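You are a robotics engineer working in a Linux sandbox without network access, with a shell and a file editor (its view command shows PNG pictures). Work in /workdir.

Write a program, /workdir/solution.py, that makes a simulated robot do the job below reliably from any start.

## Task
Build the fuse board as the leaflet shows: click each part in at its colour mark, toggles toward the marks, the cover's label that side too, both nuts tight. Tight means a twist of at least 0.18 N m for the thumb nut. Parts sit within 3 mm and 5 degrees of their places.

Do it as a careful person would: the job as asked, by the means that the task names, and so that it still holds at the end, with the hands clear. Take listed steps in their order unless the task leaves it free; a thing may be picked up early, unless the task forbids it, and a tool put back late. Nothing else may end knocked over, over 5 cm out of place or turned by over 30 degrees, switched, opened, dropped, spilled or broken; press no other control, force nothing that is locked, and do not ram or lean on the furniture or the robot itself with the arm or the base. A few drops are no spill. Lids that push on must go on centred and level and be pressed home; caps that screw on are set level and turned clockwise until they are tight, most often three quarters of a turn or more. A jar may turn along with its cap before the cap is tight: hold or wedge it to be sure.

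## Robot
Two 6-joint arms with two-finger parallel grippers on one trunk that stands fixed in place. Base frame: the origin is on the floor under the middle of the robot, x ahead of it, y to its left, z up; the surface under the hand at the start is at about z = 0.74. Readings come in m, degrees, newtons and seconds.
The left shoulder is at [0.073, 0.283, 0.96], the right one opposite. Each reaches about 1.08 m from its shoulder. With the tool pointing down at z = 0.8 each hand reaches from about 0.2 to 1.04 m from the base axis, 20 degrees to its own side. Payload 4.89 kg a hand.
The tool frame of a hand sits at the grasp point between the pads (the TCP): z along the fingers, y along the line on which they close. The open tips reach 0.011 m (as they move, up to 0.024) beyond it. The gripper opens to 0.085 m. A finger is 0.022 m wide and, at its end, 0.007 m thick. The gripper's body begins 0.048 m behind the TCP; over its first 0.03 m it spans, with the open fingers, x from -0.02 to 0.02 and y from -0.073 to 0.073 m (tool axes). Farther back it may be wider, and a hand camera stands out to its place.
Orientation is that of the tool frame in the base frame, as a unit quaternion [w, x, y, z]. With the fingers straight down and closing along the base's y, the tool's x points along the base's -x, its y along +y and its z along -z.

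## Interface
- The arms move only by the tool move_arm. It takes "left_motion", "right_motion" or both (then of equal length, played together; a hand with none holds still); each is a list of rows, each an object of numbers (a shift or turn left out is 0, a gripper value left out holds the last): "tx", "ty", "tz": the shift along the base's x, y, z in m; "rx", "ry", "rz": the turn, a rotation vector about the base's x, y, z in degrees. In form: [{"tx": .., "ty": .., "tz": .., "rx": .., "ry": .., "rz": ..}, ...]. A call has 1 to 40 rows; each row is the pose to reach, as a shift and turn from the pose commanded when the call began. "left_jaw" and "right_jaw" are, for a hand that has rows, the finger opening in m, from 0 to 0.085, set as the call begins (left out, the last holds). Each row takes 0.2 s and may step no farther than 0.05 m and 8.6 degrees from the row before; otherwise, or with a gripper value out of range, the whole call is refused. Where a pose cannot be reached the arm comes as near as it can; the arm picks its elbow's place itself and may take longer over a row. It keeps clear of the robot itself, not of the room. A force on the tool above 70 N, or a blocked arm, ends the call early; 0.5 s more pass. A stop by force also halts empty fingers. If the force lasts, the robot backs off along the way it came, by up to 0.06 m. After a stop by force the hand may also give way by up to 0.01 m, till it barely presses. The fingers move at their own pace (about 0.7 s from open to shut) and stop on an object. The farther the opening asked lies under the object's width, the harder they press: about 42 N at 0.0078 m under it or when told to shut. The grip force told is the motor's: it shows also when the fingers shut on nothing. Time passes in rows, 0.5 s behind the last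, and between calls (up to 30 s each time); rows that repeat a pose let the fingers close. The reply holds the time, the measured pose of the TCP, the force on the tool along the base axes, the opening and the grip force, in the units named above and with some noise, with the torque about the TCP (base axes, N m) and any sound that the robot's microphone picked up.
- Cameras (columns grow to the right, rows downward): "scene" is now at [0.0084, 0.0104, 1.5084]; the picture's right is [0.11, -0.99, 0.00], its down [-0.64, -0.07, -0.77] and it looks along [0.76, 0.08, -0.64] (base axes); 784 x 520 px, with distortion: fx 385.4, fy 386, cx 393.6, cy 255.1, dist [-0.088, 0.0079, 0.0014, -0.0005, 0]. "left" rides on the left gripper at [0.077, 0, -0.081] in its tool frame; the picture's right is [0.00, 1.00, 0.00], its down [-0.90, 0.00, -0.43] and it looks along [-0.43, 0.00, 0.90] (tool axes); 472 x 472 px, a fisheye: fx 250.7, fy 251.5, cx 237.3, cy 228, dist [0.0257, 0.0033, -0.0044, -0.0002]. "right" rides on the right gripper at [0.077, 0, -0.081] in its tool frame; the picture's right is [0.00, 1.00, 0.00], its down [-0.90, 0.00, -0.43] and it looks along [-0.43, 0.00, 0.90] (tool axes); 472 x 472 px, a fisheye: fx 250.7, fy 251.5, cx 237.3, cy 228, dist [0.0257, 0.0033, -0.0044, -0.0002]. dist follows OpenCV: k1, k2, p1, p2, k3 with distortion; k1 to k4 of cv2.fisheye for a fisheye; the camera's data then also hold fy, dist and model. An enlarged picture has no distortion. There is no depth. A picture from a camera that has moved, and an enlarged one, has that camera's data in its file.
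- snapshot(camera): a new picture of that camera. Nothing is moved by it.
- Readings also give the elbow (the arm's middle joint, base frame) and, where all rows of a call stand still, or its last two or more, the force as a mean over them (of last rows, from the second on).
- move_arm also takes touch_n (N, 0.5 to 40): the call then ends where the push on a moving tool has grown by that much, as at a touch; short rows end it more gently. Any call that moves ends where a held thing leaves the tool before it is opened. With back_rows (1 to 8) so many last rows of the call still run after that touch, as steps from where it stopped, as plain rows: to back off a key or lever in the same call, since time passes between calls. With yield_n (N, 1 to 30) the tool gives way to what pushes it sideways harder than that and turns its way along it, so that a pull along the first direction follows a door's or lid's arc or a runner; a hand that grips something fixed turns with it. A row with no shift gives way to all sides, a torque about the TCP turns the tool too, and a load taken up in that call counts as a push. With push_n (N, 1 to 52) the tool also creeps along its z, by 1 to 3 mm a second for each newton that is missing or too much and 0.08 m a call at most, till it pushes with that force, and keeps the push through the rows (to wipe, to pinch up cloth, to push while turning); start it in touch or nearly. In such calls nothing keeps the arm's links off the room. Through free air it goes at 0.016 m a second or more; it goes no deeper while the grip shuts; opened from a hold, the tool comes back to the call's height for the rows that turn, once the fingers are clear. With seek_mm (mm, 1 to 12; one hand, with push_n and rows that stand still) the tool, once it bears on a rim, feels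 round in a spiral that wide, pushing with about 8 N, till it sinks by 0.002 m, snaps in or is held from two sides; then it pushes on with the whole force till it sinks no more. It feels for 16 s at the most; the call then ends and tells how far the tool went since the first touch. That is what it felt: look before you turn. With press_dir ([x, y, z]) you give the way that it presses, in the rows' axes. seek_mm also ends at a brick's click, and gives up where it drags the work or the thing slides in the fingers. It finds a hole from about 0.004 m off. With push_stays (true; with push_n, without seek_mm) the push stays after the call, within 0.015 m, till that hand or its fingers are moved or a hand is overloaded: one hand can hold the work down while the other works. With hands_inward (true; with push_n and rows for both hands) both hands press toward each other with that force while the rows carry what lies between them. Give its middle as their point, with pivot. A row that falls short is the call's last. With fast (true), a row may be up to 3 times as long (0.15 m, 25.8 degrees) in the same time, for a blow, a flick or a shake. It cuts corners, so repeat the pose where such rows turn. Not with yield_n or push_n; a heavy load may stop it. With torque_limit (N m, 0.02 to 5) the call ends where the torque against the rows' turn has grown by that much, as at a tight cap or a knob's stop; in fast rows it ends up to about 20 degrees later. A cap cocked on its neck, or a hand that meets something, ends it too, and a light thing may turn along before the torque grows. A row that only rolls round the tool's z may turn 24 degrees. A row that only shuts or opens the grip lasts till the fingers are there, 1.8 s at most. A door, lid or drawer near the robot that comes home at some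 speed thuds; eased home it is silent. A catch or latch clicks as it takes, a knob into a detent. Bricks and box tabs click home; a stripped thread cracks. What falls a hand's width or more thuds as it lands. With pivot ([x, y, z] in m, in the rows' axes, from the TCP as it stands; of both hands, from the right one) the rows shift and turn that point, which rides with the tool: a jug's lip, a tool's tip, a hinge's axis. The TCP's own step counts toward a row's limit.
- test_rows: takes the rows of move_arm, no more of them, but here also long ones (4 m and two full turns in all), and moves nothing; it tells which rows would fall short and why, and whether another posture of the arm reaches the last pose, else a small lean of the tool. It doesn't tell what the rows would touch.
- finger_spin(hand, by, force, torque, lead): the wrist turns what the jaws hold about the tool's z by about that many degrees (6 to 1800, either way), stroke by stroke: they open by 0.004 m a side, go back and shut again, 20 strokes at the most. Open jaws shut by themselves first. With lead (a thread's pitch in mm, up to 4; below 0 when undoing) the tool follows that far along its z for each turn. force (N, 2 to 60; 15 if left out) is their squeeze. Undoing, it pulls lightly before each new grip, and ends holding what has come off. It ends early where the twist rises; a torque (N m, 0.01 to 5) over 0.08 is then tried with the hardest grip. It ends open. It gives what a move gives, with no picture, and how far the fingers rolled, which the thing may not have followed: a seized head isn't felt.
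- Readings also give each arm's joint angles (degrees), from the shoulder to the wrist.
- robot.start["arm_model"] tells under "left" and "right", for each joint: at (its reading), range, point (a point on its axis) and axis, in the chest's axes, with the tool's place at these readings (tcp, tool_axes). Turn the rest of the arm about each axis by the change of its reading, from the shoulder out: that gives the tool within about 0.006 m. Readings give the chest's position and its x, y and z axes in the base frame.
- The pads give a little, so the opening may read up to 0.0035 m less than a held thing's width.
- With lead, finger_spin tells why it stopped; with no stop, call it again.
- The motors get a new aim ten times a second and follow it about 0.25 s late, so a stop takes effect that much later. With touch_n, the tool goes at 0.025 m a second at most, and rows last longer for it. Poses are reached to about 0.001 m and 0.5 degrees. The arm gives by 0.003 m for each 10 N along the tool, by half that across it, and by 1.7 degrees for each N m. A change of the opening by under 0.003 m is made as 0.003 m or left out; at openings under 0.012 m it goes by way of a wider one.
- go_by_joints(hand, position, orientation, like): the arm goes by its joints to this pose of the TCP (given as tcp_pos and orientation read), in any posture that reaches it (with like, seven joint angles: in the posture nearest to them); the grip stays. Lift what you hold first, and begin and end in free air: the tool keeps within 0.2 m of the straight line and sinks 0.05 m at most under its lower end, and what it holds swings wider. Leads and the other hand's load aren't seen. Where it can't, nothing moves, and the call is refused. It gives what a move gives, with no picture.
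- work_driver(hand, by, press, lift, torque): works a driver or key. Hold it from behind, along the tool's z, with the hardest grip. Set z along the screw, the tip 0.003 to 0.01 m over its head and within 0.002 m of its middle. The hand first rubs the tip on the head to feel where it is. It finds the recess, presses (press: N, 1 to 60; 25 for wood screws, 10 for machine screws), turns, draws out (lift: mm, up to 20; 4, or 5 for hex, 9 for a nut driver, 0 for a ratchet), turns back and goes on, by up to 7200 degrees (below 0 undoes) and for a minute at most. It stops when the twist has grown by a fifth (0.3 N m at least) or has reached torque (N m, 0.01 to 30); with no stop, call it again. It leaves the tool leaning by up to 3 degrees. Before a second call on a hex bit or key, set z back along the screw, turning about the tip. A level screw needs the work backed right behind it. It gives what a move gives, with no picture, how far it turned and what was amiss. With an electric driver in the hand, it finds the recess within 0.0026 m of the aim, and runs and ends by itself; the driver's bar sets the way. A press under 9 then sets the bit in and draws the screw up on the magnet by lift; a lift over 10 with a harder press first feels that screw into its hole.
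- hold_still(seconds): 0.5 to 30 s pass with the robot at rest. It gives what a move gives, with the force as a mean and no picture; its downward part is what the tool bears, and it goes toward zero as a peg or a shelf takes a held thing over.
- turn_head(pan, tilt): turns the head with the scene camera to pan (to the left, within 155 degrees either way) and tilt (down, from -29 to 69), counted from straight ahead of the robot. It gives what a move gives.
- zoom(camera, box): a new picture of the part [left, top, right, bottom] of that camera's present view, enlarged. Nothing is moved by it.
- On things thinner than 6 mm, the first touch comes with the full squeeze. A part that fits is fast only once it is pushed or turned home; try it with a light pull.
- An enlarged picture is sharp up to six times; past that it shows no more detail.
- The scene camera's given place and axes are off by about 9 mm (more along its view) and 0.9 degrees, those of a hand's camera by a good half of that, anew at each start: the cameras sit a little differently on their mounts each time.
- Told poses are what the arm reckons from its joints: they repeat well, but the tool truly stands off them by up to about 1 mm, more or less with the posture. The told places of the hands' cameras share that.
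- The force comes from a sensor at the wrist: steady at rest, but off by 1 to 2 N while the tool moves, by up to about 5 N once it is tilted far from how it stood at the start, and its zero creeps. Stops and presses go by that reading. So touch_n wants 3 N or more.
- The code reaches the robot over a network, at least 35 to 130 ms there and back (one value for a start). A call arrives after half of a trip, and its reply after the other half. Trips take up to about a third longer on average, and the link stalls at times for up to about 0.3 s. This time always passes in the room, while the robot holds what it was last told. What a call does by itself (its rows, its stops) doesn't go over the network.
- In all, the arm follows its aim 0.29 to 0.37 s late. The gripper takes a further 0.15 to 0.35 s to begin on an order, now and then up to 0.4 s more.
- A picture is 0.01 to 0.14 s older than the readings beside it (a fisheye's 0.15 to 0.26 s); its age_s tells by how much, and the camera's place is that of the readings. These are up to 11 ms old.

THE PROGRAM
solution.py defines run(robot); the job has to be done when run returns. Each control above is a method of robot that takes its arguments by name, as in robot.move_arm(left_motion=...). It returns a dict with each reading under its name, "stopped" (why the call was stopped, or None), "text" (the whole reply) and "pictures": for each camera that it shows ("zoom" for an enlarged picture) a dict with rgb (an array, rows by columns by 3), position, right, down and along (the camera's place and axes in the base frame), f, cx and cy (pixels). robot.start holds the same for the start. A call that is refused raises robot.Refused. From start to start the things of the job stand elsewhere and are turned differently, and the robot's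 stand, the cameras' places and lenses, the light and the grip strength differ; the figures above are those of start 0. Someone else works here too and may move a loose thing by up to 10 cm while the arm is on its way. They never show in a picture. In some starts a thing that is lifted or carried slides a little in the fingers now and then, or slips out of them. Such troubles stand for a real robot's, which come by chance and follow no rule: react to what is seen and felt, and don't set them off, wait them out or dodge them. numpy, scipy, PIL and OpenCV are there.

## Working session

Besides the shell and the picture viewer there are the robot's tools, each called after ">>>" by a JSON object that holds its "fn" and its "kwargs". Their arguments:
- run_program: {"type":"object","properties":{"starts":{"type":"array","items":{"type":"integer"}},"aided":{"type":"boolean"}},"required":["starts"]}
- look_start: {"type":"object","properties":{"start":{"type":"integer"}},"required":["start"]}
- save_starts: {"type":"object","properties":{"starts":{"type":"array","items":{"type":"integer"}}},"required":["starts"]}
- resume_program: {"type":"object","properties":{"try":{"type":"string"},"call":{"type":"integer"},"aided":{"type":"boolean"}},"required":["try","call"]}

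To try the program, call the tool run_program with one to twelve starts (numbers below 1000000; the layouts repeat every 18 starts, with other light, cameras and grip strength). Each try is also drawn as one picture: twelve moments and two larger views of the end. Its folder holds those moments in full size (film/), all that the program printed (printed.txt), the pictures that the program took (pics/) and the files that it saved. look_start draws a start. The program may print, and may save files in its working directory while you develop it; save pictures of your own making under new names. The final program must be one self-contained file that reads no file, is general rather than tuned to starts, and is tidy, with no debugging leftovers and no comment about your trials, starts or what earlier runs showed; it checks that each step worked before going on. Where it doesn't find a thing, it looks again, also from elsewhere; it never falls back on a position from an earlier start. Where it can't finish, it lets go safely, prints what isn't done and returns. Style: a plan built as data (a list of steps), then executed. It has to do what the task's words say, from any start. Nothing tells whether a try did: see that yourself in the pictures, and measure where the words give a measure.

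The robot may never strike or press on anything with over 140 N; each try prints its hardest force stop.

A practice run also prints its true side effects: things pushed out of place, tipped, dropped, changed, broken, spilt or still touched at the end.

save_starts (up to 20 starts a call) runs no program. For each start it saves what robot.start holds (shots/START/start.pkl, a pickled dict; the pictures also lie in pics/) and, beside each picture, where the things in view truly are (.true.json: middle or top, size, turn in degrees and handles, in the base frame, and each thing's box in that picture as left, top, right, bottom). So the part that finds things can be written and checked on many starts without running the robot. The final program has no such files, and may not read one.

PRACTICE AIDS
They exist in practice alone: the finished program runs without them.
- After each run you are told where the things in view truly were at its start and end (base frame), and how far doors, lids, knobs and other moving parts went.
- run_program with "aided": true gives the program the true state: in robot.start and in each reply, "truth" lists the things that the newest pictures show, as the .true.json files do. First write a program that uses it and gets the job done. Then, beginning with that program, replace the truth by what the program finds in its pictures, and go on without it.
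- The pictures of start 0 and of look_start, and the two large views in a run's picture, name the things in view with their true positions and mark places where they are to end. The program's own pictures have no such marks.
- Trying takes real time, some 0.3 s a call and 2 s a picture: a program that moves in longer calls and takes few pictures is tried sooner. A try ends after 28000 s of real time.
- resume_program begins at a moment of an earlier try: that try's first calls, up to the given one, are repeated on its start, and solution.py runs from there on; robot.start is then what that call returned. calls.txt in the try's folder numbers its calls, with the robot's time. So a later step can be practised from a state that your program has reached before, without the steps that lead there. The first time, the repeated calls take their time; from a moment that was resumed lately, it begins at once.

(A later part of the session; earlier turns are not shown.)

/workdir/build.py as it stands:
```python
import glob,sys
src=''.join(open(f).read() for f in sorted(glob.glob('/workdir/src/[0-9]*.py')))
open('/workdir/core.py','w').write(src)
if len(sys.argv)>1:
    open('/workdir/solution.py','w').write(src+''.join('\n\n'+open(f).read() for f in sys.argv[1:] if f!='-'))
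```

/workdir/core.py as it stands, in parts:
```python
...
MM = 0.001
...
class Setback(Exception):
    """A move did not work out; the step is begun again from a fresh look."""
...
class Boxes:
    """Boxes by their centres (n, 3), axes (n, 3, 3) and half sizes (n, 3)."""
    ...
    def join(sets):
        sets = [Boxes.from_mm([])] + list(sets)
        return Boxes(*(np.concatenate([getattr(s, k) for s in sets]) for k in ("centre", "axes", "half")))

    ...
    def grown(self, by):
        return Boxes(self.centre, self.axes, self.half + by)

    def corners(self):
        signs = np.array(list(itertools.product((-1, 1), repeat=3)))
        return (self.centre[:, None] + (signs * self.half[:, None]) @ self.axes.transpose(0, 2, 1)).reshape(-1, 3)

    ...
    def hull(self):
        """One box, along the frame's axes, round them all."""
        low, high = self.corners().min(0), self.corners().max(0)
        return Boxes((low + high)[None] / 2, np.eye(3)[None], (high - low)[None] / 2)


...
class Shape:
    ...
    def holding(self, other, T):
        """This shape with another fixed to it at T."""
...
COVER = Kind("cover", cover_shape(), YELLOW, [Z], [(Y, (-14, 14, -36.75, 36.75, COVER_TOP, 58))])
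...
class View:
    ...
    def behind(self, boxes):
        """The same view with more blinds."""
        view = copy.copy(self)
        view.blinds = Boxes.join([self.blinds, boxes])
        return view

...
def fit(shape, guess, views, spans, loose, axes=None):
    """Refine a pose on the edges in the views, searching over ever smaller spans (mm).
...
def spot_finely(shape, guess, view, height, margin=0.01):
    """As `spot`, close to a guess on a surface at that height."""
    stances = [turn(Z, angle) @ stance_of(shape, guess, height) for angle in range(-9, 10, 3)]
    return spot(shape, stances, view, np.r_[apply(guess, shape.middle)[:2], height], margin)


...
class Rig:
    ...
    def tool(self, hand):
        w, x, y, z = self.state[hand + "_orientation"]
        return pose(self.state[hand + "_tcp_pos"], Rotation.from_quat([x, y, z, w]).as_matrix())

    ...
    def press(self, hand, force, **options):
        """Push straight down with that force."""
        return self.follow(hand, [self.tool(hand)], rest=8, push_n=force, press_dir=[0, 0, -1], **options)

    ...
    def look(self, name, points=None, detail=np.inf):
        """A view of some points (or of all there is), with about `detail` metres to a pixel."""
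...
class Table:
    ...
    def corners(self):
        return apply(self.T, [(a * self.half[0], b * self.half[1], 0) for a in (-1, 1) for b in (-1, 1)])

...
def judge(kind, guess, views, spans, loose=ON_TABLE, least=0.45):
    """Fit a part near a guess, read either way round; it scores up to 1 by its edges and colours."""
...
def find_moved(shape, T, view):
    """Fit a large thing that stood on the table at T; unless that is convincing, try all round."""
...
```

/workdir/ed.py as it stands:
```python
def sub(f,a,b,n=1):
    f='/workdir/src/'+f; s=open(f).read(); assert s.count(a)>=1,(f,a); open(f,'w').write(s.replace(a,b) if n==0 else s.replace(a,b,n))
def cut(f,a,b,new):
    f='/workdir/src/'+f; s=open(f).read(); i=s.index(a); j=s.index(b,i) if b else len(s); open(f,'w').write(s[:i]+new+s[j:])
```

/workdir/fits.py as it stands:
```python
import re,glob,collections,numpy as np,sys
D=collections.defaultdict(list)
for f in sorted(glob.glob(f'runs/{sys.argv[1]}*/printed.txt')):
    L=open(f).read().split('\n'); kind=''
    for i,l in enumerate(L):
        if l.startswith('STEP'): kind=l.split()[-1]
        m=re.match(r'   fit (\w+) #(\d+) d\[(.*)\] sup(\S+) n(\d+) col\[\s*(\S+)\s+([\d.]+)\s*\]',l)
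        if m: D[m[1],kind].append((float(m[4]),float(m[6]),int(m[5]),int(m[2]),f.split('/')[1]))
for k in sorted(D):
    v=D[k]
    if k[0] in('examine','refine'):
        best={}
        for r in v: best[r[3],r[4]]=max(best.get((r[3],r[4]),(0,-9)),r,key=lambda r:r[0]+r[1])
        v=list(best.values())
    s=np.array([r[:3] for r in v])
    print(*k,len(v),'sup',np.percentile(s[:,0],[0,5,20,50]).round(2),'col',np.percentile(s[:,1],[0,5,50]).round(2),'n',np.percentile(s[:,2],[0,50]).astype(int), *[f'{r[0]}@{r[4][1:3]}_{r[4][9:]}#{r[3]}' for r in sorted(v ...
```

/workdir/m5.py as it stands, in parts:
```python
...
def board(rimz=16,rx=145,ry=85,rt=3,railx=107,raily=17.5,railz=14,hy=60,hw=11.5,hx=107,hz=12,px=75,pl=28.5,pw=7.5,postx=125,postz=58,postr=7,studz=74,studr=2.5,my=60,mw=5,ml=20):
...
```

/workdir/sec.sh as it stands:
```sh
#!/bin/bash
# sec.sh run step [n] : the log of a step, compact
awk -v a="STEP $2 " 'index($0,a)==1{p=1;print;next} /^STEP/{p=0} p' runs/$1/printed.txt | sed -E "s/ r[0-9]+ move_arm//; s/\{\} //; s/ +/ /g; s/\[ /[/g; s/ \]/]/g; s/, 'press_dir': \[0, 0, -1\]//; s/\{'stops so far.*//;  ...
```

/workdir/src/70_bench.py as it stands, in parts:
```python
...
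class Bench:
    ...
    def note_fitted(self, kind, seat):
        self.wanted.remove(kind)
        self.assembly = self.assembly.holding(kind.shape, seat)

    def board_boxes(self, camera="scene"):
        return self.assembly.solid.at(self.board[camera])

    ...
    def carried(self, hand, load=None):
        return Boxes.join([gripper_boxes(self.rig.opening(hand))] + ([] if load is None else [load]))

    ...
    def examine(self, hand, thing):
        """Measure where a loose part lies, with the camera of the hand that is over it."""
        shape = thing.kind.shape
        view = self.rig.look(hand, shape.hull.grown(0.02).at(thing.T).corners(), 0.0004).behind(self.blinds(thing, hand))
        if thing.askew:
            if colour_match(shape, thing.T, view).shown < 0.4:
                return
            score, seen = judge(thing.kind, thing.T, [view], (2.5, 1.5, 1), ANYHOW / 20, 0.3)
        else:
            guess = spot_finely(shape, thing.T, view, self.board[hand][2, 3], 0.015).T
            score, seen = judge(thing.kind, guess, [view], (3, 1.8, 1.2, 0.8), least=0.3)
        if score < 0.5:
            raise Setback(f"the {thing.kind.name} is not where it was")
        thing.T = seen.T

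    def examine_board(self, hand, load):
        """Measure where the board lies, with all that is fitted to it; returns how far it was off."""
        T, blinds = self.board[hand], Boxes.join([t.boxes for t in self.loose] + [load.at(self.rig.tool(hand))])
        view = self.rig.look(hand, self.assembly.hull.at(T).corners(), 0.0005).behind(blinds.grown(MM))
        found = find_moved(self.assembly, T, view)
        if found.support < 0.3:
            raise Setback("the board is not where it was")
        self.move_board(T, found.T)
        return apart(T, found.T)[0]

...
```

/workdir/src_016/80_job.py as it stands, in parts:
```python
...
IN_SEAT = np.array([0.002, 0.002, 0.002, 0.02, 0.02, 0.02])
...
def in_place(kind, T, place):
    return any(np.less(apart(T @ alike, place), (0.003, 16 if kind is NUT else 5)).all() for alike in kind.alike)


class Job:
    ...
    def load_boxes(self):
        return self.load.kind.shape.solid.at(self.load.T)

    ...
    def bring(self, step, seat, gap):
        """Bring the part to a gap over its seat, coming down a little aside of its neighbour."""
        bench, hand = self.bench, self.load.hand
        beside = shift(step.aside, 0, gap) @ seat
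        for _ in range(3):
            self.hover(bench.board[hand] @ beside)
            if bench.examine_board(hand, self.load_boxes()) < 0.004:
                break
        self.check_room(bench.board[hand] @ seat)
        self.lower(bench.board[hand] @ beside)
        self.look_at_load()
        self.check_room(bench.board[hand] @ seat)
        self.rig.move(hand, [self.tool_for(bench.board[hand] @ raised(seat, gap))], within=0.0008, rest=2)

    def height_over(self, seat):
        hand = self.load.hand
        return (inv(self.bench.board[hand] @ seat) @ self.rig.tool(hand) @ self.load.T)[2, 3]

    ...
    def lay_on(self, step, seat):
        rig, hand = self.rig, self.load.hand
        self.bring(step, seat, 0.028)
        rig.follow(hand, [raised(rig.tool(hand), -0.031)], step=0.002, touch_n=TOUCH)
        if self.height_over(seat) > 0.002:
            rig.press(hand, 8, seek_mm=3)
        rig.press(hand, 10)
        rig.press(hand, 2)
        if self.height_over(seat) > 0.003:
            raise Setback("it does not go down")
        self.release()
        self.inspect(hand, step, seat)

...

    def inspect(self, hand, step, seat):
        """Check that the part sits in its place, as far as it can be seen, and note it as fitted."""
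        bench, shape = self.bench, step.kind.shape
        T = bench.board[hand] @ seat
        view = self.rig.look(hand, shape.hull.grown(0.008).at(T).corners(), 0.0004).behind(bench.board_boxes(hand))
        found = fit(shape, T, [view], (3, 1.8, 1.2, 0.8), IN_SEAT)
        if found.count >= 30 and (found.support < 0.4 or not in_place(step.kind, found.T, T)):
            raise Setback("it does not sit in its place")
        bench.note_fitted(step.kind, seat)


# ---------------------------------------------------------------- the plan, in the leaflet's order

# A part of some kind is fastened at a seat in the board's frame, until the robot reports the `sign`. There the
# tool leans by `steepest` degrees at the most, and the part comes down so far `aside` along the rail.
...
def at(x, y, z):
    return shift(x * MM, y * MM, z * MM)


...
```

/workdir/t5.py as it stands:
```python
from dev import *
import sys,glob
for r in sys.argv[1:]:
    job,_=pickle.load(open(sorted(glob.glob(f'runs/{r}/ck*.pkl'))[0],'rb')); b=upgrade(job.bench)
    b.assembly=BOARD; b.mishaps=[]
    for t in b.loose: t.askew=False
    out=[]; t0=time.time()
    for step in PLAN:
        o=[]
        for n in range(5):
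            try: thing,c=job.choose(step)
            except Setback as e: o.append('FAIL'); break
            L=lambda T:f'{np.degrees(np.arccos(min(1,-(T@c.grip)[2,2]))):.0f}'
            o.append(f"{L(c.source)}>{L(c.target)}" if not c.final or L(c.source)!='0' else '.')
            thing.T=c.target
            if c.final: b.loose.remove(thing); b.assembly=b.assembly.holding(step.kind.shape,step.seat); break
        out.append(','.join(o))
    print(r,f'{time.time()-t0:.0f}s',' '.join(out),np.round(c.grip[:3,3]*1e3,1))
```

View /workdir/v/a.png

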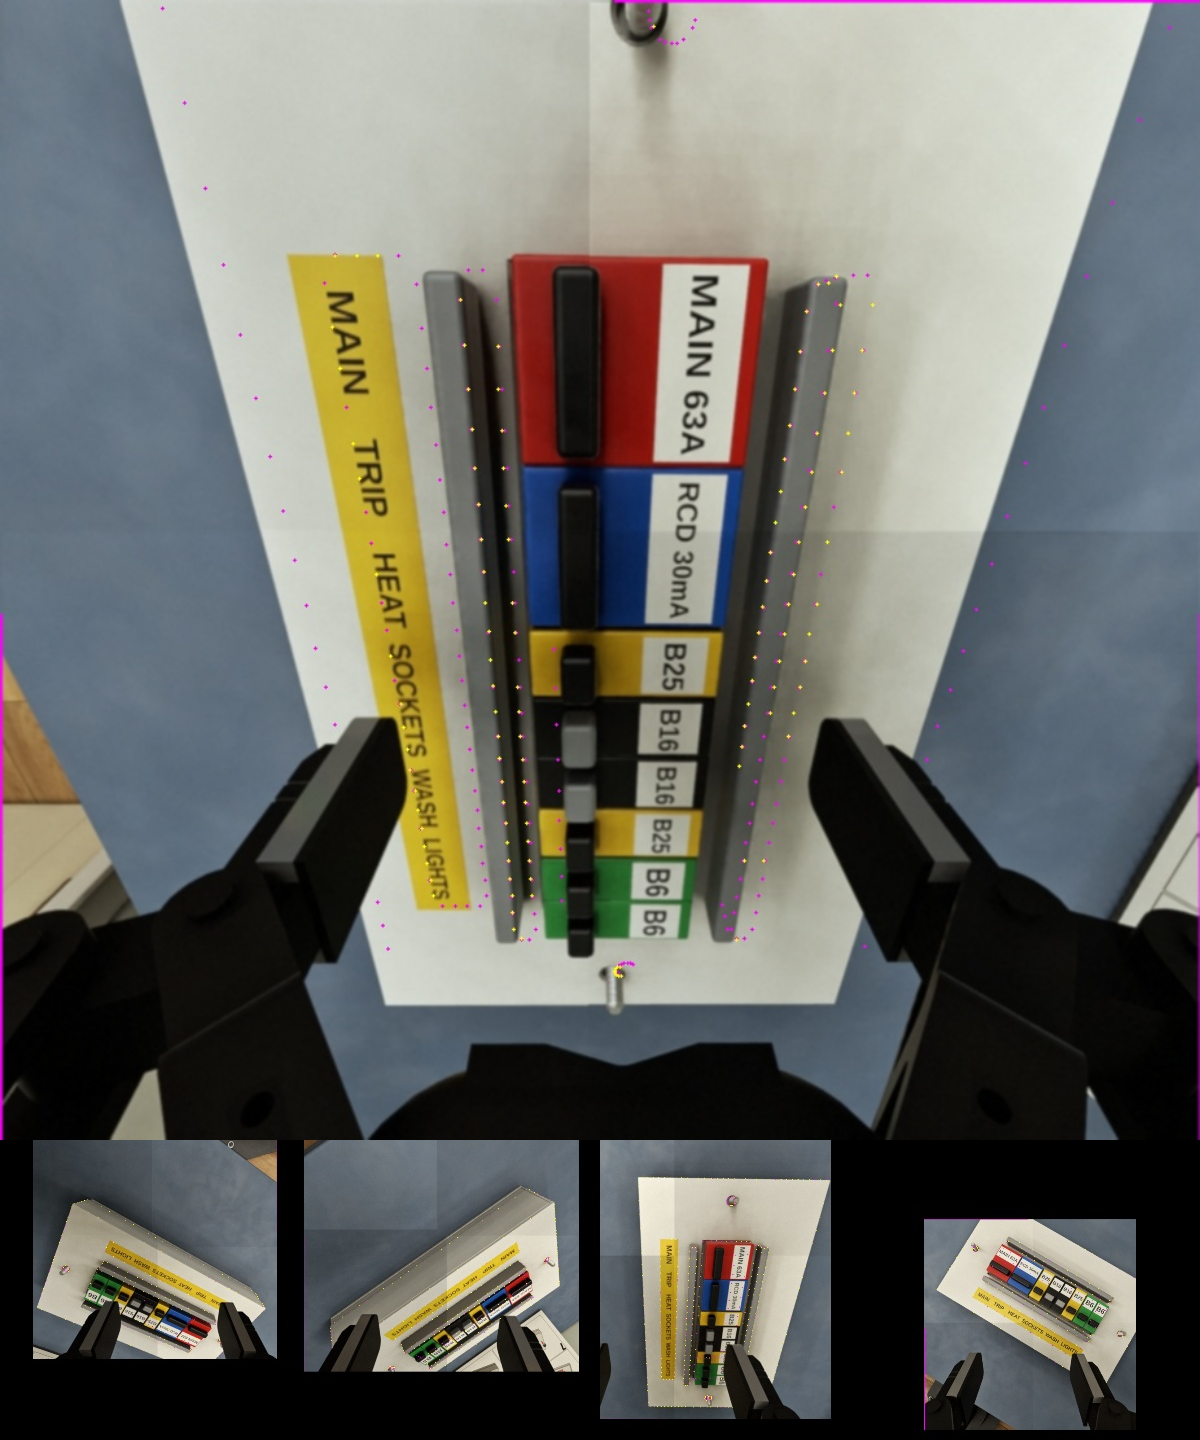

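```bash
cd /workdir && python3 - <<'E'
from ed import *
sub('80_job.py','''        if self.height_over(seat) > 0.002:
            rig.press(hand, 8, seek_mm=3)
        rig.press(hand, 10)
        rig.press(hand, 2)
''','''        rig.press(hand, 10)
        if self.height_over(seat) > 0.002:
            rig.press(hand, 8, seek_mm=3)
            rig.press(hand, 10)
        rig.press(hand, 2)
''')
cut('80_job.py','    def inspect(','\n\n# ---------------------------------------------------------------- the plan','''    def inspect(self, hand, step, seat):
        """Check that the part sits in its place, as far as it can be seen; the board may have been pushed along."""
        bench, shape = self.bench, step.kind.shape
        for _ in range(2):
            T = bench.board[hand] @ seat
            view = self.rig.look(hand, shape.hull.grown(0.008).at(T).corners(), 0.0004).behind(bench.board_boxes(hand))
            found = fit(shape, T, [view], (3, 1.8, 1.2, 0.8), IN_SEAT)
            if found.count < 30 or (found.support > 0.4 and in_place(step.kind, found.T, T)):
                return bench.note_fitted(step.kind, seat)
            bench.examine_board(hand, bench.assembly.holding(shape, seat))
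        raise Setback("it does not sit in its place")
''')
sub('80_job.py','bench.examine_board(hand, self.load_boxes())','bench.examine_board(hand, bench.assembly, self.load_boxes())')
cut('70_bench.py','    def examine_board(','        if found.support < 0.3:','''    def examine_board(self, hand, assembly, load=None):
        """Measure where the board lies, with all that is fitted to it; returns how far it was off."""
        T, blinds = self.board[hand], Boxes.join([t.boxes for t in self.loose] + [self.carried(hand, load).at(self.rig.tool(hand))])
        view = self.rig.look(hand, assembly.hull.at(T).corners(), 0.0005).behind(blinds.grown(MM))
        found = find_moved(assembly, T, view)
''')
E
python3 build.py; python3 fits.py 016; grep -hiE "force (on the tool )?(of|above|rose|exceed)|70 N|overload" runs/016*/printed.txt | sed -E 's/ M\[[^]]*\]//; s/ +/ /g' | cut -c1-260 | head -30; grep -h "fit find_board_again" runs/01[56]*/printed.txt | sed -E 's/.*sup([0-9.]+).*/\1/' | sort -n | tr '\n' ' '
```

```text
examine bar 48 sup [0.55 0.63 0.73 0.89] col [0.65 0.7  0.81] n [122 168]
examine breaker 83 sup [0.46 0.77 0.83 0.87] col [0.63 0.8  0.93] n [ 84 221] 0.46@16_48#631
examine cover 9 sup [0.49 0.5  0.64 0.77] col [0.83 0.84 0.89] n [291 366] 0.49@16_48#917 0.51@16_48#912
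examine nut 14 sup [0.86 0.88 0.93 0.96] col [0.69 0.75 0.82] n [72 72]
examine stop 26 sup [0.93 0.95 0.96 0.98] col [0.9  0.92 0.96] n [ 84 118]
examine switch 29 sup [0.77 0.79 0.84 0.87] col [0.7  0.75 0.85] n [149 271]
examine_board bar 22 sup [0.8  0.84 0.9  0.95] col [0.83 0.83 0.89] n [396 614]
examine_board breaker 36 sup [0.63 0.67 0.73 0.78] col [0.76 0.77 0.81] n [581 653]
examine_board cover 8 sup [0.41 0.42 0.44 0.53] col [0.49 0.5  0.6 ] n [785 846] 0.41@16_40#663 0.43@16_48#930 0.46@16_51#982
examine_board nut 12 sup [0.47 0.49 0.53 0.57] col [0.92 0.92 0.94] n [269 602] 0.47@16_48#960 0.5@16_40#691 0.52@16_48#981
examine_board stop 12 sup [0.63 0.64 0.65 0.69] col [0.75 0.76 0.82] n [ 768 1023]
examine_board switch 12 sup [0.73 0.74 0.75 0.78] col [0.79 0.8  0.83] n [553 649]
find_board_again bar 5 sup [0.88 0.88 0.89 0.9 ] col [0.87 0.87 0.89] n [528 804]
find_board_again breaker 5 sup [0.61 0.62 0.64 0.71] col [0.85 0.85 0.87] n [1301 1479]
find_board_again cover 2 sup [0.36 0.36 0.37 0.38] col [0.48 0.49 0.53] n [1972 2023] 0.36@16_47#629 0.4@16_47#636
find_board_again stop 1 sup [0.66 0.66 0.66 0.66] col [0.83 0.83 0.83] n [1963 1963]
find_board_again switch 1 sup [0.75 0.75 0.75 0.75] col [0.9 0.9 0.9] n [1125 1125]
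inspect bar 18 sup [0.87 0.88 0.9  0.94] col [0.75 0.79 0.85] n [122 142]
inspect breaker 36 sup [0.74 0.75 0.77 0.84] col [0.67 0.71 0.77] n [214 234]
inspect cover 7 sup [0.33 0.48 0.82 0.86] col [0.77 0.81 0.94] n [215 253] 0.33@16_47#621
inspect nut 12 sup [0.96 0.97 0.97 0.99] col [0.86 0.86 0.88] n [72 72]
inspect stop 12 sup [0.77 0.81 0.89 0.94] col [0.93 0.93 0.96] n [ 99 111]
inspect switch 12 sup [0.82 0.83 0.84 0.88] col [0.62 0.66 0.82] n [283 290]
refine bar 68 sup [0.69 0.71 0.79 0.9 ] col [0.46 0.54 0.89] n [ 94 154]
refine breaker 112 sup [0.66 0.7  0.73 0.78] col [0.55 0.65 0.77] n [ 84 185]
refine cover 16 sup [0.69 0.69 0.71 0.74] col [0.79 0.8  0.9 ] n [179 250]
refine nut 24 sup [0.81 0.83 0.87 0.9 ] col [0.87 0.87 0.88] n [69 71]
refine stop 39 sup [0.7  0.73 0.79 0.91] col [0.33 0.39 0.9 ] n [74 98]
refine switch 39 sup [0.64 0.71 0.77 0.8 ] col [0.5  0.52 0.74] n [114 259]
 fit refine #195 d[-0.42 0.26 -0.63 -0.03 -0.04 0.14] sup0.70 n151 col[0.54 0.98] f476
 fit refine #345 d[-0.16 0.47 -0.94 0.2 -0.39 -0.14] sup0.70 n197 col[0.73 0.84] f350
 fit refine #439 d[ 0.06 0.19 0.24 0.16 0.07 -0.05] sup0.70 n183 col[0.77 0.86] f320
 fit refine #633 d[-0.21 -0.07 -0.03 0.01 0.31 0.03] sup0.70 n84 col[0.33 0.74] f458
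 fit examine #154 d[ 0.94 -0.69 -0.03 0.01 -0.68 0. ] sup0.70 n122 col[0.96 1. ] f745
 fit examine #255 d[ 1.41 -3.63 -1.1 -2.97 -0.12 -0.06] sup0.70 n292 col[0.54 1. ] f366
 fit examine_board #541 d[ 0.47 -0.9 -0.63 0.06 -0.26 0. ] sup0.70 n1090 col[0.89 0.79] f617
 fit refine #696 d[ 0.75 -0.2 -0.45 0.22 -0.93 -0.08] sup0.70 n183 col[0.77 0.84] f352
 fit examine #815 d[-0.76 0.22 -0.49 0.04 -0.04 0.29] sup0.70 n236 col[0.58 1. ] f457
 fit examine #822 d[ 0.26 0.07 -0.39 -0.15 0.03 0.07] sup0.70 n236 col[0.84 1. ] f334
 fit examine #321 d[ 1.24 1.7 -0.67 0.09 0.09 2.55] sup0.70 n292 col[0.52 1. ] f373
 fit refine #346 d[-0.61 -0.23 0.05 -0.3 -0.82 -0.08] sup0.70 n149 col[0.82 1. ] f369
0.36 0.40 0.61 0.65 0.66 0.71 0.72 0.75 0.75 0.88 0.89 0.90 0.92 1.00 
```

```bash
cd /workdir && ./sec.sh 016_start48 13; python3 - <<'E'
import cv2,numpy as np,glob
d='/workdir/runs/016_start48/'
ims=[cv2.imread(d+f) for f in ('f0917_examine.jpg','f0930_examine_board.jpg')]
ims=[cv2.resize(a,(int(a.shape[1]*900/a.shape[0]),900)) for a in ims]
cv2.imwrite('/workdir/v/a.png',np.hstack(ims))
E
grep -h "stops so far" runs/016*/printed.txt | sed -E 's/ M\[[^]]*\]//; s/ +/ /g' | cut -c1-330 | head -12
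```

```text
STEP 13 cover
PLAN cover 0.1s left cost0.7 w74 lean 0->0 tcp[0. 0. 58.2] from [0.778 0.282] to [0.819 -0.049] up[0 0 1] F
 #907 t1437.9 right n13 p[0.4497 -0.3603 1.2698] F[2.1 0.6 -0.2] o0.0615 
 #908 t1441.5 left n15 {left_jaw: 0.0845} p[0.778 0.282 0.8531] F[0. 0.1 0.7] o0.0848 
 fit examine #912 d[0.67 -0.27 0.71 -0.16 0.12 0.03] sup0.51 n365 col[0.86 0.98] f427
PLAN cover 0.0s left cost0.7 w74 lean 0->0 tcp[0. 0. 58.2] from [0.778 0.27] to [0.819 -0.049] up[0 0 1] F
 #913 t1443.2 left n4 {left_jaw: 0.0845} p[0.7774 0.2708 0.848] F[-0.4 0.2 0.5] o0.0848 
 fit examine #917 d[0.15 -0. 0.17 -0.02 0. 0.03] sup0.49 n359 col[0.83 0.87] f427
 #918 t1445.1 left n2 {touch_n: 5} p[0.778 0.2708 0.8285] F[0. -0.3 0.4] o0.0848 
 #919 t1447.2 left n2 {touch_n: 5} p[0.7779 0.2696 0.7973] F[-0.2 -0.4 1.] o0.0848 
 #920 t1448.4 left n1 {left_jaw: 0.0615} p[0.778 0.2697 0.7983] F[0.2 -0.4 1.9] o0.074 
 #921 t1449.8 left n4 p[0.778 0.2698 0.8939] F[-0.2 0.1 -2.3] o0.074 
 #922 t1452.7 left n11 p[0.8197 -0.0508 0.8931] F[0.1 0.2 -2.1] o0.074 
 fit refine #926 d[0.53 -0.6 -0.57 0.03 -0.09 0.12] sup0.62 n247 col[0.76 0.7] f429
 fit refine #926 d[0.12 -0.61 -0.46 -0. -0.31 0.17] sup0.73 n265 col[0.8 0.57] f429
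 fit refine #926 d[0.49 -0.61 -0.53 0.01 -0.19 0.16] sup0.59 n254 col[0.77 0.63] f429
 fit refine #926 d[0.53 -0.6 -0.57 0.03 -0.09 0.12] sup0.62 n247 col[0.76 0.7] f429
 fit refine #926 d[0.84 0.14 0.16 0.09 0.77 0.02] sup0.32 n243 col[0.72 0.61] f429
 fit refine #926 d[-0.21 -0.55 -0.46 0.03 -0.15 0.15] sup0.60 n245 col[0.72 0.77] f429
 fit refine #926 d[1.52 0.1 2.9 0.14 -0.52 -0.11] sup0.37 n269 col[0.74 0.59] f429
 fit examine_board #930 d[-0.37 -0.13 0.23 -0.01 -0.08 0.17] sup0.43 n887 col[0.53 0.35] f531
 #931 t1461.7 left n4 {touch_n: 5} p[0.8213 -0.0604 0.84] F[-0.3 0.1 -2.] o0.074 
 fit refine #935 d[-0.27 0.01 0. -0. 0.01 0.01] sup0.83 n215 col[0.83 0.53] f429
 #936 t1463.2 left n3 p[0.8205 -0.0601 0.8411] F[0. -0.3 -1.9] o0.074 
 #937 t1464.4 left n3 p[0.8204 -0.0614 0.8403] F[-0.2 -0.3 -1.9] o0.074 
 #938 t1465.6 left n3 p[0.8207 -0.0601 0.8404] F[-0.3 -0.1 -1.8] o0.074 
 #939 t1468.1 left n17 {touch_n: 5} p[0.8205 -0.0611 0.8278] F[-2.2 -0.4 -0.7] o0.074 TOUCH@10
 #940 t1471.7 left n9 {push_n: 8, seek_mm: 3} p[0.8185 -0.0605 0.813] F[-0.1 -0.7 -1.4] o0.074 stopped in row 9 (left hand): it sank and bears again, or is held from two 
 #941 t1474.1 left n9 {push_n: 10} p[0.8186 -0.0605 0.8129] F[-1.7 0.2 6.5] o0.074 
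 #942 t1476.6 left n9 {push_n: 2} p[0.8186 -0.0605 0.8129] F[-0.3 -0.2 0.2] o0.074 
 #943 t1477.8 left n1 {left_jaw: 0.085} p[0.8186 -0.0605 0.813] F[-0.4 -0.3 0.3] o0.0852 
 #944 t1478.8 left n2 p[0.8186 -0.0608 0.8452] F[-0.2 -0.3 -0.3] o0.0852 
 fit inspect #948 d[-0.33 -0.31 0.7 -0.06 0.03 0.12] sup0.82 n254 col[0.9 0.64] f427
CKPT 948 done 13 rss 381
 #380 t572.9 r557 move_arm right n5 {} p[0.6705 0.0553 0.8148] F[-4.3 -2. 3.7] o0.0449 stopped in row 4 (right hand): the force on the tool passed its limit at 94 N (the readings are from after the stop); the commanded pose is now the measured one {'heard': 'snap', 'stops so far': '1, the hardest at 94 N'}
 #381 t575.5 r561 move_arm right n9 {'push_n': 2, 'press_dir': [0, 0, -1]} p[0.6707 0.0553 0.8149] F[-3.4 -0.9 0.8] o0.0449 {'stops so far': '1, the hardest at 94 N'}
 #382 t576.9 r562 move_arm right n1 {'right_jaw': 0.0559} p[0.6718 0.0554 0.8139] F[-0.1 0.3 0.3] o0.0561 {'stops so far': '1, the hardest at 94 N'}
 #383 t578.0 r563 move_arm right n2 {} p[0.6721 0.0554 0.8549] F[-0.2 0.6 0.2] o0.0561 {'stops so far': '1, the hardest at 94 N'}
 #385 t582.6 r567 move_arm right n13 {'right_jaw': 0.0559} p[ 0.7104 -0.366 0.8558] F[-1.4 -0.3 0.6] o0.0561 {'stops so far': '1, the hardest at 94 N'}
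 #387 t586.1 r570 move_arm right n3 {'touch_n': 5} p[ 0.711 -0.3659 0.796 ] F[-1. -0.7 0.7] o0.0561 {'stops so far': '1, the hardest at 94 N'}
 #388 t588.3 r571 move_arm right n2 {'touch_n': 5} p[ 0.711 -0.3659 0.7651] F[-1.2 -0.4 0.8] o0.0561 {'stops so far': '1, the hardest at 94 N'}
 #389 t589.8 r572 move_arm right n1 {'right_jaw': 0.0329} p[ 0.7111 -0.3659 0.7651] F[-0.9 -0.2 0.9] o0.0452 {'stops so far': '1, the hardest at 94 N'}
 #390 t591.5 r573 move_arm right n4 {} p[ 0.711 -0.3659 0.8601] F[-1.6 -0.3 0.3] o0.0333 stopped in row 4 (right hand): the held thing left the tool; the commanded pose is now the measured one {'stops so far': '1, the hardest at 94 N'}
 #391 t593.0 r574 move_arm right n1 {'right_jaw': 0.0562} p[ 0.711 -0.3659 0.8599] F[-1.6 -0.3 -0.1] o0.0561 {'stops so far': '1, the hardest at 94 N'}
 #392 t597.2 r576 move_arm right n17 {} p[0.6664 0.049 1.0397] F[0.4 0.1 0.4] o0.0561 {'stops so far': '1, the hardest at 94 N'}
 #435 t637.9 r629 move_arm right n14 {'right_jaw': 0.0559} p[ 0.7083 -0.3544 0.8563] F[-0.1 -0.6 0.6] o0.0561 {'stops so far': '1, the hardest at 94 N'}
```

View /workdir/v/a.png

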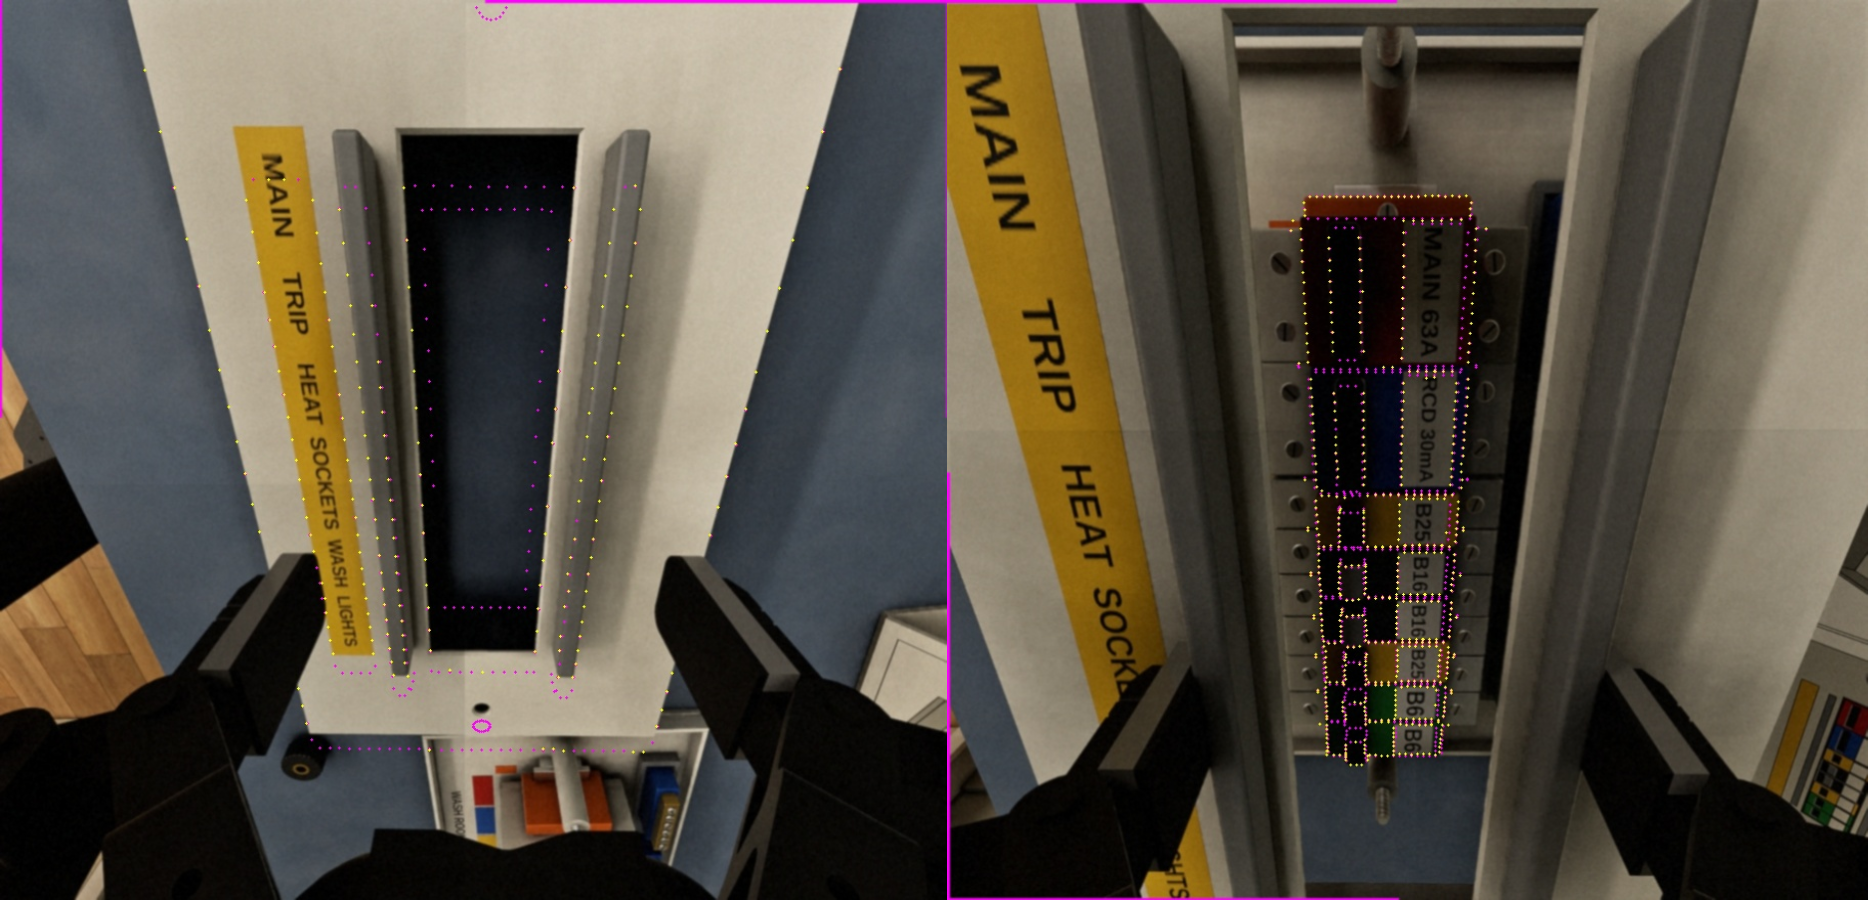

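```bash
cd /workdir && python3 - <<'E'
from ed import *
sub('70_bench.py','''            guess = spot_finely(shape, thing.T, view, self.board[hand][2, 3], 0.015).T
            score, seen = judge(thing.kind, guess, [view], (3, 1.8, 1.2, 0.8), least=0.3)
''','''            guesses = spot_finely(shape, thing.T, view, self.board[hand][2, 3], 0.015).T, thing.T
            spans = (12, 7) * (thing.kind is COVER) + (3, 1.8, 1.2, 0.8)
            score, seen = max((judge(thing.kind, T, [view], spans, least=0.3) for T in guesses), key=lambda s: s.score)
''')
E
python3 build.py; python3 - <<'E'
import re,glob
for f in sorted(glob.glob('/workdir/runs/01[0-6]*/printed.txt')):
    L=[l for l in open(f) if l.startswith('  #')]; out=[]; pre=[]
    for a,b in zip(L,L[1:]):
        if "'snap'" in b:
            F=float(re.search(r'F\[([^\]]*)\]',a)[1].split()[2]); m=re.search(r'limit at (\d+) N',b); pre.append(F)
            if m: out.append((F,int(m[1])))
    if pre: print(f.split('/')[3],'max push before snap',max(pre),'n',len(pre),'stops',out)
E
```

```text
010_start0 max push before snap 25.0 n 2 stops []
011_start0 max push before snap 13.3 n 1 stops []
012_start0 max push before snap 45.0 n 12 stops [(17.7, 70)]
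012_start1 max push before snap 46.0 n 7 stops []
012_start4 max push before snap 0.0 n 3 stops []
013_start2 max push before snap 15.0 n 2 stops []
013_start4 max push before snap 18.5 n 3 stops []
013_start6 max push before snap 38.3 n 9 stops [(33.9, 70)]
013_start7 max push before snap 25.6 n 13 stops []
013_start9 max push before snap 33.7 n 7 stops []
014_start9 max push before snap 34.2 n 1 stops [(34.2, 70)]
015_start20 max push before snap 43.3 n 13 stops []
015_start22 max push before snap 39.4 n 12 stops [(26.3, 70), (39.4, 70)]
015_start24 max push before snap 39.7 n 12 stops [(39.7, 73), (34.2, 87)]
015_start29 max push before snap 38.3 n 12 stops []
015_start33 max push before snap 36.5 n 11 stops []
015_start34 max push before snap 38.9 n 13 stops []
016_start40 max push before snap 33.1 n 13 stops []
016_start47 max push before snap 22.8 n 13 stops []
016_start48 max push before snap 32.7 n 13 stops []
016_start51 max push before snap 58.0 n 13 stops []
016_start55 max push before snap 49.0 n 13 stops [(49.0, 94), (43.6, 88)]
016_start57 max push before snap 31.9 n 13 stops []
```

```bash
cd /workdir && grep -B9 -A1 "'snap'" runs/016_start51/printed.txt | grep -B8 -A2 -E "F\[[^]]* 58\. *\]" | sed -E 's/ r[0-9]+ move_arm//; s/ +/ /g' | cut -c1-200; for s in 51 55; do grep -B1 "'snap'" runs/016_start$s/printed.txt | grep -v "'snap'" | grep -oE "F\[[^]]*\]" | sed -E 's/ +/ /g' | tr '\n' ' '; echo; done
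```

```text
 #614 t837.4 left n5 {} p[ 0.6222 -0.0282 0.819 ] F[-0.6 0.3 -0.5] M[-0.01 0.01 0.01] o0.0447 
 #615 t839.1 left n5 {} p[ 0.6219 -0.0284 0.8189] F[-6.2 2.1 9.6] M[ 0.08 0. -0.06] o0.0447 
 #616 t840.9 left n5 {} p[ 0.622 -0.0285 0.8189] F[-7.4 2.9 16.2] M[0.14 0.28 0. ] o0.0447 
 #617 t842.6 left n5 {} p[ 0.622 -0.0287 0.8181] F[-8.6 4.1 23.2] M[0.17 0.33 0.02] o0.0447 
 #618 t844.4 left n5 {} p[ 0.6217 -0.0294 0.8152] F[-9.4 1.8 25.1] M[ 0.33 -0.02 0.1 ] o0.0447 
 #619 t846.1 left n5 {} p[ 0.6218 -0.0295 0.8151] F[-13.2 5. 35.1] M[-0.09 0.25 0.33] o0.0447 
 #620 t847.9 left n5 {} p[ 0.6217 -0.0296 0.8151] F[-14.3 4.7 42.8] M[0.6 0.29 0.3 ] o0.0447 
 #621 t849.6 left n5 {} p[ 0.6216 -0.0297 0.815 ] F[-15.8 5.6 50.2] M[0.63 0.23 0.14] o0.0447 
 #622 t851.4 left n5 {} p[ 0.6216 -0.0298 0.815 ] F[-19.8 8.7 58. ] M[-0.27 0. 0.09] o0.0447 
 #623 t853.9 left n9 {'push_n': 2, 'press_dir': [0, 0, -1]} p[ 0.6219 -0.029 0.8152] F[-1.2 -0.9 1.1] M[-0.09 0.09 -0.01] o0.0447 {'heard': 'snap'}
 #624 t855.3 left n1 {'left_jaw': 0.0557} p[ 0.6226 -0.0289 0.8147] F[0. 0.3 0.4] M[-0.03 0. 0. ] o0.0551 
F[-1.4 2. 16.3] F[-1.8 0.4 11.3] F[-8.3 2.3 24. ] F[-19.8 8.7 58. ] F[-5.5 1.5 14.7] F[-3.8 -7.4 37.5] F[-3.8 -6. 38.2] F[-0.3 -0.3 14. ] F[-2.4 -2.7 21.1] F[-1.7 1. 13.8] F[-2.3 -3.4 24.5] F[1.3 2.2 1.4] F[1.4 2.2 1.2] 
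F[-5.2 -3.3 22.7] F[-0.6 -0.6 10.3] F[-1.9 -2. 18.3] F[-3.7 -2.3 19.9] F[-1.6 -0.8 15.3] F[-7.2 -9.2 49. ] F[-2.5 -1.6 27.3] F[-3.9 -5.2 34.3] F[-5.7 -6.3 43.6] F[-3.9 -3.4 37.2] F[-4.9 -3.2 28.3] F[ 0.1 -0.4 7.7] F[-2. -0.1 11.4] 
```

```bash
cd /workdir && (python3 t5.py 016_start40 016_start47 016_start48 015_start20 015_start22 015_start24 013_start9 013_start6 > /tmp/a.txt 2>&1 &) ; timeout 570 python3 t5.py 016_start51 016_start55 016_start57 015_start29 015_start33 015_start34 013_start7; sleep 20; cat /tmp/a.txt
```

```text
016_start51 25s 30>60,. 0>0,55>35,. 55>35,. 40>50,. 50>40,. 40>50,. 40>50,. 30>60,. 40>50,. 30>60,. 30>60,. 30>60,5>5 30>60,5>5 . . . [ 0.   0.  27.4]
016_start55 23s 55>35,. 55>35,. 30>60,. 30>60,. 35>55,. 40>50,. 40>50,. 45>45,. 45>45,. 50>40,. 0>0,40>50,. 45>45,5>5 60>30,5>5 . . . [ 0.   0.  27.4]
016_start57 33s 0>0,55>35,. 0>0,55>35,. 55>35,. 20>20,45>45,. 40>50,. 40>50,. 5>5 15>15,30>60,. 30>60,. 40>50,. 40>50,. 0>0,50>40,5>5 30>60,5>5 . . . [ 0.   0.  27.4]
015_start29 18s 55>35,. 55>35,. 40>50,. 35>55,. 45>45,. 40>50,. 40>50,. 40>50,. 40>50,. 35>55,. 50>40,. 30>60,5>5 60>30,5>5 . . . [ 0.   0.  27.4]
015_start33 25s 40>50,. 0>0,30>60,. 55>35,. 50>40,. 50>40,. 30>60,. 40>50,. 50>40,. 40>50,. 30>60,. 30>60,. 30>60,5>5 40>50,5>5 . . . [ 0.   0.  27.4]
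015_start34 20s 50>40,. 45>45,45>45,. 55>35,. 35>55,. 45>45,. 40>50,. 45>45,. 45>45,. 40>50,. 40>50,. 45>45,. 55>35,. 60>30,5>5 . . . [ 0.   0.  26.4]
013_start7 18s 50>40,. 50>40,. 30>60,. 45>45,. 45>45,. 30>60,. 50>40,. 40>50,. 45>45,. 40>50,. 45>45,. 40>50,5>5 60>30,5>5 . . . [ 0.   0.  27.4]
016_start40 21s 45>45,. 55>35,. 55>35,5>5 30>30,45>45,. 0>0,50>40,. 50>40,. 25>25,40>50,. 55>35,. 40>50,. 40>50,. 40>50,. 45>45,5>5 30>60,5>5 . . . [ 0.   0.  27.4]
016_start47 18s 55>35,. 45>45,. 55>35,. 50>40,. 45>45,. 40>50,. 40>50,. 40>50,. 40>50,. 35>55,. 55>35,. 30>60,5>5 60>30,5>5 . . . [ 0.   0.  27.4]
016_start48 21s 10>10,55>35,5>5 55>35,. 40>50,. 50>40,. 30>60,. 30>60,. 50>40,. 30>60,. 40>50,. 15>15,40>50,. 40>50,. 40>50,5>5 55>35,5>5 . . . [ 0.   0.  27.4]
015_start20 32s 30>60,. 40>50,. 55>35,. 0>0,45>45,. 30>60,. 40>50,. 40>50,. 50>40,. 40>50,. 40>50,. 50>40,. 0>0,50>40,5>5 0>0,50>40,5>5 . . . [ 0.   0.  27.4]
015_start22 21s 50>40,. 55>35,. 55>35,5>5 30>30,45>45,. 0>0,50>40,. 55>35,. 25>25,40>50,. 40>50,. 40>50,. 40>50,. 40>50,. 40>50,5>5 60>30,5>5 . . . [ 0.   0.  27.4]
015_start24 20s 55>35,. 55>35,. 55>35,. 40>50,. 50>40,. 30>60,. 40>50,. 45>45,. 50>40,. 30>60,. 10>10,40>50,. 30>60,. 40>50,5>5 . . . [ 0.   0.  26.4]
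013_start9 27s 50>40,. 55>35,. 55>35,. 20>20,45>45,. 50>40,. 40>50,. 35>55,. 40>50,. 40>50,. 40>50,. 40>50,. 0>0,30>60,5>5 0>0,30>60,5>5 . . 0>0,. [ 0.   0.  27.4]
013_start6 20s 55>35,. 30>60,. 55>35,. 35>55,. 50>40,. 30>60,. 40>50,. 45>45,. 40>50,. 30>60,. 10>10,40>50,. 30>60,. 40>50,5>5 . . . [ 0.   0.  26.4]
```

```bash
cd /workdir && sed -n 1,40p src/10_geom.py; cat src/55_askew.py; python3 -m pyflakes core.py; awk 'length>130' core.py | wc -l
```

```text
import copy
import functools
import itertools
from collections import namedtuple

import cv2
import numpy as np
from scipy.ndimage import gaussian_filter
from scipy.optimize import least_squares
from scipy.spatial.transform import Rotation

MM = 0.001
X, Y, Z = np.eye(3)
HANDS = ("right", "left")


class Setback(Exception):
    """A move did not work out; the step is begun again from a fresh look."""


class GiveUp(Exception):
    """The job cannot be carried on."""


# ---------------------------------------------------------------- poses (4 x 4 matrices, metres)

def pose(position=(0, 0, 0), axes=None):
    T = np.eye(4)
    T[:3, 3] = position
    if axes is not None:
        T[:3, :3] = axes
    return T


def shift(x=0.0, y=0.0, z=0.0):
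    return pose((x, y, z))


def turn(axis, degrees):
    return pose(axes=cv2.Rodrigues(np.radians(degrees) * np.asarray(axis, float))[0])


# ---------------------------------------------------------------- finding a part that lies anyhow

class Comparison:
    """A view, on a coarse grid, beside what the known boxes would look like in it.

    `gain` tells for each colour and cell how much better that colour explains the picture.
    """

    def __init__(self, view, boxes, colours, stride):
        self.view, self.stride = view, stride
        pixels = np.dstack(np.meshgrid(*(np.arange(0, n, stride) for n in view.size)))
        self.rays = np.dstack([(pixels - view.centre) / view.f, np.ones(pixels.shape[:2])]) @ view.T[:3, :3].T
        known, self.depth = np.full(pixels.shape[:2], HIDDEN), np.full(pixels.shape[:2], np.inf)
        boxes, colours = Boxes.join([boxes, view.blinds]), np.r_[colours, [HIDDEN] * len(view.blinds)]
        for k, corners in enumerate(view.project(boxes.corners()).reshape(-1, 8, 2) / stride):
            (u0, v0), (u1, v1) = np.clip([corners.min(0), corners.max(0) + 1], 0, 1e4).astype(int)
            window = np.s_[v0:v1, u0:u1]
            depth = boxes[k:k + 1].entries(view.eye, self.rays[window].reshape(-1, 3)).reshape(known[window].shape)
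            known[window][depth < self.depth[window]] = colours[k]
            self.depth[window] = np.minimum(self.depth[window], depth)
        self.seen = np.where(known == HIDDEN, HIDDEN, colour_labels(view.sample(pixels)))
        self.seen[[0, -1]] = self.seen[:, [0, -1]] = HIDDEN
        near = np.array([cv2.dilate(np.uint8(known == colour), np.ones((3, 3))) for colour in COLOURS])
        likeness = LIKENESS[:, self.seen]
        self.gain = likeness - np.where(near, likeness, -1).max(0)

    def news(self, colour):
        """Where that colour is seen and was not expected."""
        return cv2.morphologyEx(np.uint8((self.seen == colour) & (self.gain[colour] > 0.2)), cv2.MORPH_OPEN, np.ones((3, 3)))

    def patches(self, colour, least):
        """The place of each unexpected patch of that colour with at least that area (m2), the largest first."""
        count, index = cv2.connectedComponents(self.news(colour))
        areas = [((self.depth[index == k] * self.stride / self.view.f) ** 2).sum() for k in range(1, count)]
        return [self.view.eye + (self.rays[index == k] * (self.depth[index == k, None] - 0.015)).mean(0)
                for k in np.argsort(areas)[::-1] + 1 if areas[k - 1] > least]

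    def cells(self, points):
        """The row and column of points, and whether they lie before what is known."""
        local = apply(inv(self.view.T), points)
        depth = np.maximum(local[..., 2], 1e-4)
        u, v = (np.clip((self.view.centre[k] + self.view.f * local[..., k] / depth) / self.stride + 0.5,
                        0, self.depth.shape[1 - k] - 1).astype(int) for k in (0, 1))
        return v, u, depth < self.depth[v, u] + 0.003


class Relief:
    """How high the known boxes reach round a place."""

    def __init__(self, boxes, place, reach):
        self.low, self.cell = place[:2] - reach, reach / 150
        self.heights = np.zeros((301, 301), np.float32)
        for corners in sorted(boxes.corners().reshape(-1, 8, 3), key=lambda c: c[:, 2].max()):
            outline = cv2.convexHull(np.int32((corners[:, :2] - self.low) / self.cell))
            cv2.fillConvexPoly(self.heights, outline, float(corners[:, 2].max()))
        self.heights = cv2.erode(self.heights, np.ones((3, 3)))

    def clearance(self, points):
        cells = np.clip((points[..., :2] - self.low) / self.cell, 0, 300).astype(int)
        return points[..., 2] - self.heights[cells[..., 1], cells[..., 0]]


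def poses_explaining(kind, comparisons, relief, place, rests, tilt):
    """Poses of a part near a place that best explain what is unexpected in some views, by a random search.

    It starts from some rests of the part, tilted by about so many radians.
    """
    rng, shape = np.random.default_rng(0), kind.shape
    points, normals, colours, area = shape.skin(300, rng)
    anchor = points[colours == kind.colour].mean(0)

    def gains(axes, where):
        world = (points - anchor) @ axes.transpose(0, 2, 1) + where[:, None]
        total = -0.7 * len(comparisons) * np.clip(-relief.clearance(world) / 0.004 - 0.25, 0, 1).sum(1)
        for c in comparisons:
            facing = np.maximum(np.einsum("nij,ni->nj", axes, unit(c.view.eye - where)) @ normals.T, 0)
            v, u, shown = c.cells(world)
            total += (facing * shown * c.gain[colours, v, u]).sum(1)
        return total * area / len(comparisons)

    grid = place + np.stack(np.meshgrid(*[np.arange(-60, 61, 3) * MM] * 3), 3)
    votes = sum(c.news(kind.colour)[v, u] * shown for c in comparisons for v, u, shown in [c.cells(grid)])
    votes = (votes * (relief.clearance(grid) > 0)).astype(float)
    if votes.max() < 2:
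        return []
    chance = gaussian_filter(votes ** 4, 1.5).ravel() ** 3
    where = rng.choice(grid.reshape(-1, 3), 10000 if tilt else 2000, p=chance / chance.sum())
    axes = (Rotation.from_rotvec(rng.uniform(0, 2 * np.pi, (len(where), 1)) * Z)
            * Rotation.from_rotvec(tilt * rng.normal(size=(len(where), 3)))).as_matrix() @ rng.choice(rests, len(where))[:, :3, :3]
    freedom = 0.3 * np.array([tilt > 0, tilt > 0, 1])
    best = np.concatenate([gains(axes[k:k + 1000], where[k:k + 1000]) for k in range(0, len(where), 1000)])
    for keep, spread in zip(np.geomspace(*((100, 20) if tilt else (20, 5)), 16).astype(int), np.geomspace(1, 0.1, 16)):
        order = np.argsort(-best)[:keep]
        axes, where, best = axes[order], where[order], best[order]
        for k in range(keep):
            sizes = spread * rng.uniform(0, 1, (2, 40, 1))
            turned = Rotation.from_rotvec(freedom * sizes[0] * rng.normal(size=(40, 3))).as_matrix() @ axes[k]
            shifted = where[k] + (0.003 + 0.08 * shape.radius) * sizes[1] * rng.normal(size=(40, 3))
            tried = gains(turned, shifted)
            if tried.max() > best[k]:
                axes[k], where[k], best[k] = turned[tried.argmax()], shifted[tried.argmax()], tried.max()
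    poses = []
    for k in np.argsort(-best):
        T = pose(where[k], axes[k]) @ shift(*-anchor)
        distinct = all(apart(T @ alike, U)[1] > 10 for U in poses for alike in kind.alike)
        if distinct and best[k] > max(100e-6, 0.6 * best.max()):
            poses.append(T)
    return poses[:6 if tilt else 3]


def find_anyhow(kind, comparisons, relief, place, blinds):
    """The best sighting of a part that lies near a place, flat or tilted; it scores 0 if there is none."""
    views, best = [c.view.behind(blinds) for c in comparisons], Sighting(0, None)
    flips = [shift(*kind.shape.middle) @ turn(axis, 180) @ shift(*-kind.shape.middle) for axis in (X, Y)]
    spans = (15, 10, 7) * (kind is COVER) + (5, 3, 2, 1.2)
    for rests, tilt in [([rest], 0) for rest in kind.rests] + [(kind.rests, 0.3), (kind.rests, 2)]:
        guesses = poses_explaining(kind, comparisons, relief, place, rests, tilt)
        guesses += [guess @ flip for guess in guesses[:bool(tilt)] for flip in flips]
        best = max([best] + [judge(kind, guess, views, spans, ANYHOW, 0.35) for guess in guesses], key=lambda s: s.score)
        if tilt and (best.score > 0.8 or not guesses):
            break
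    return best
5
python3.13: No module named pyflakes
```

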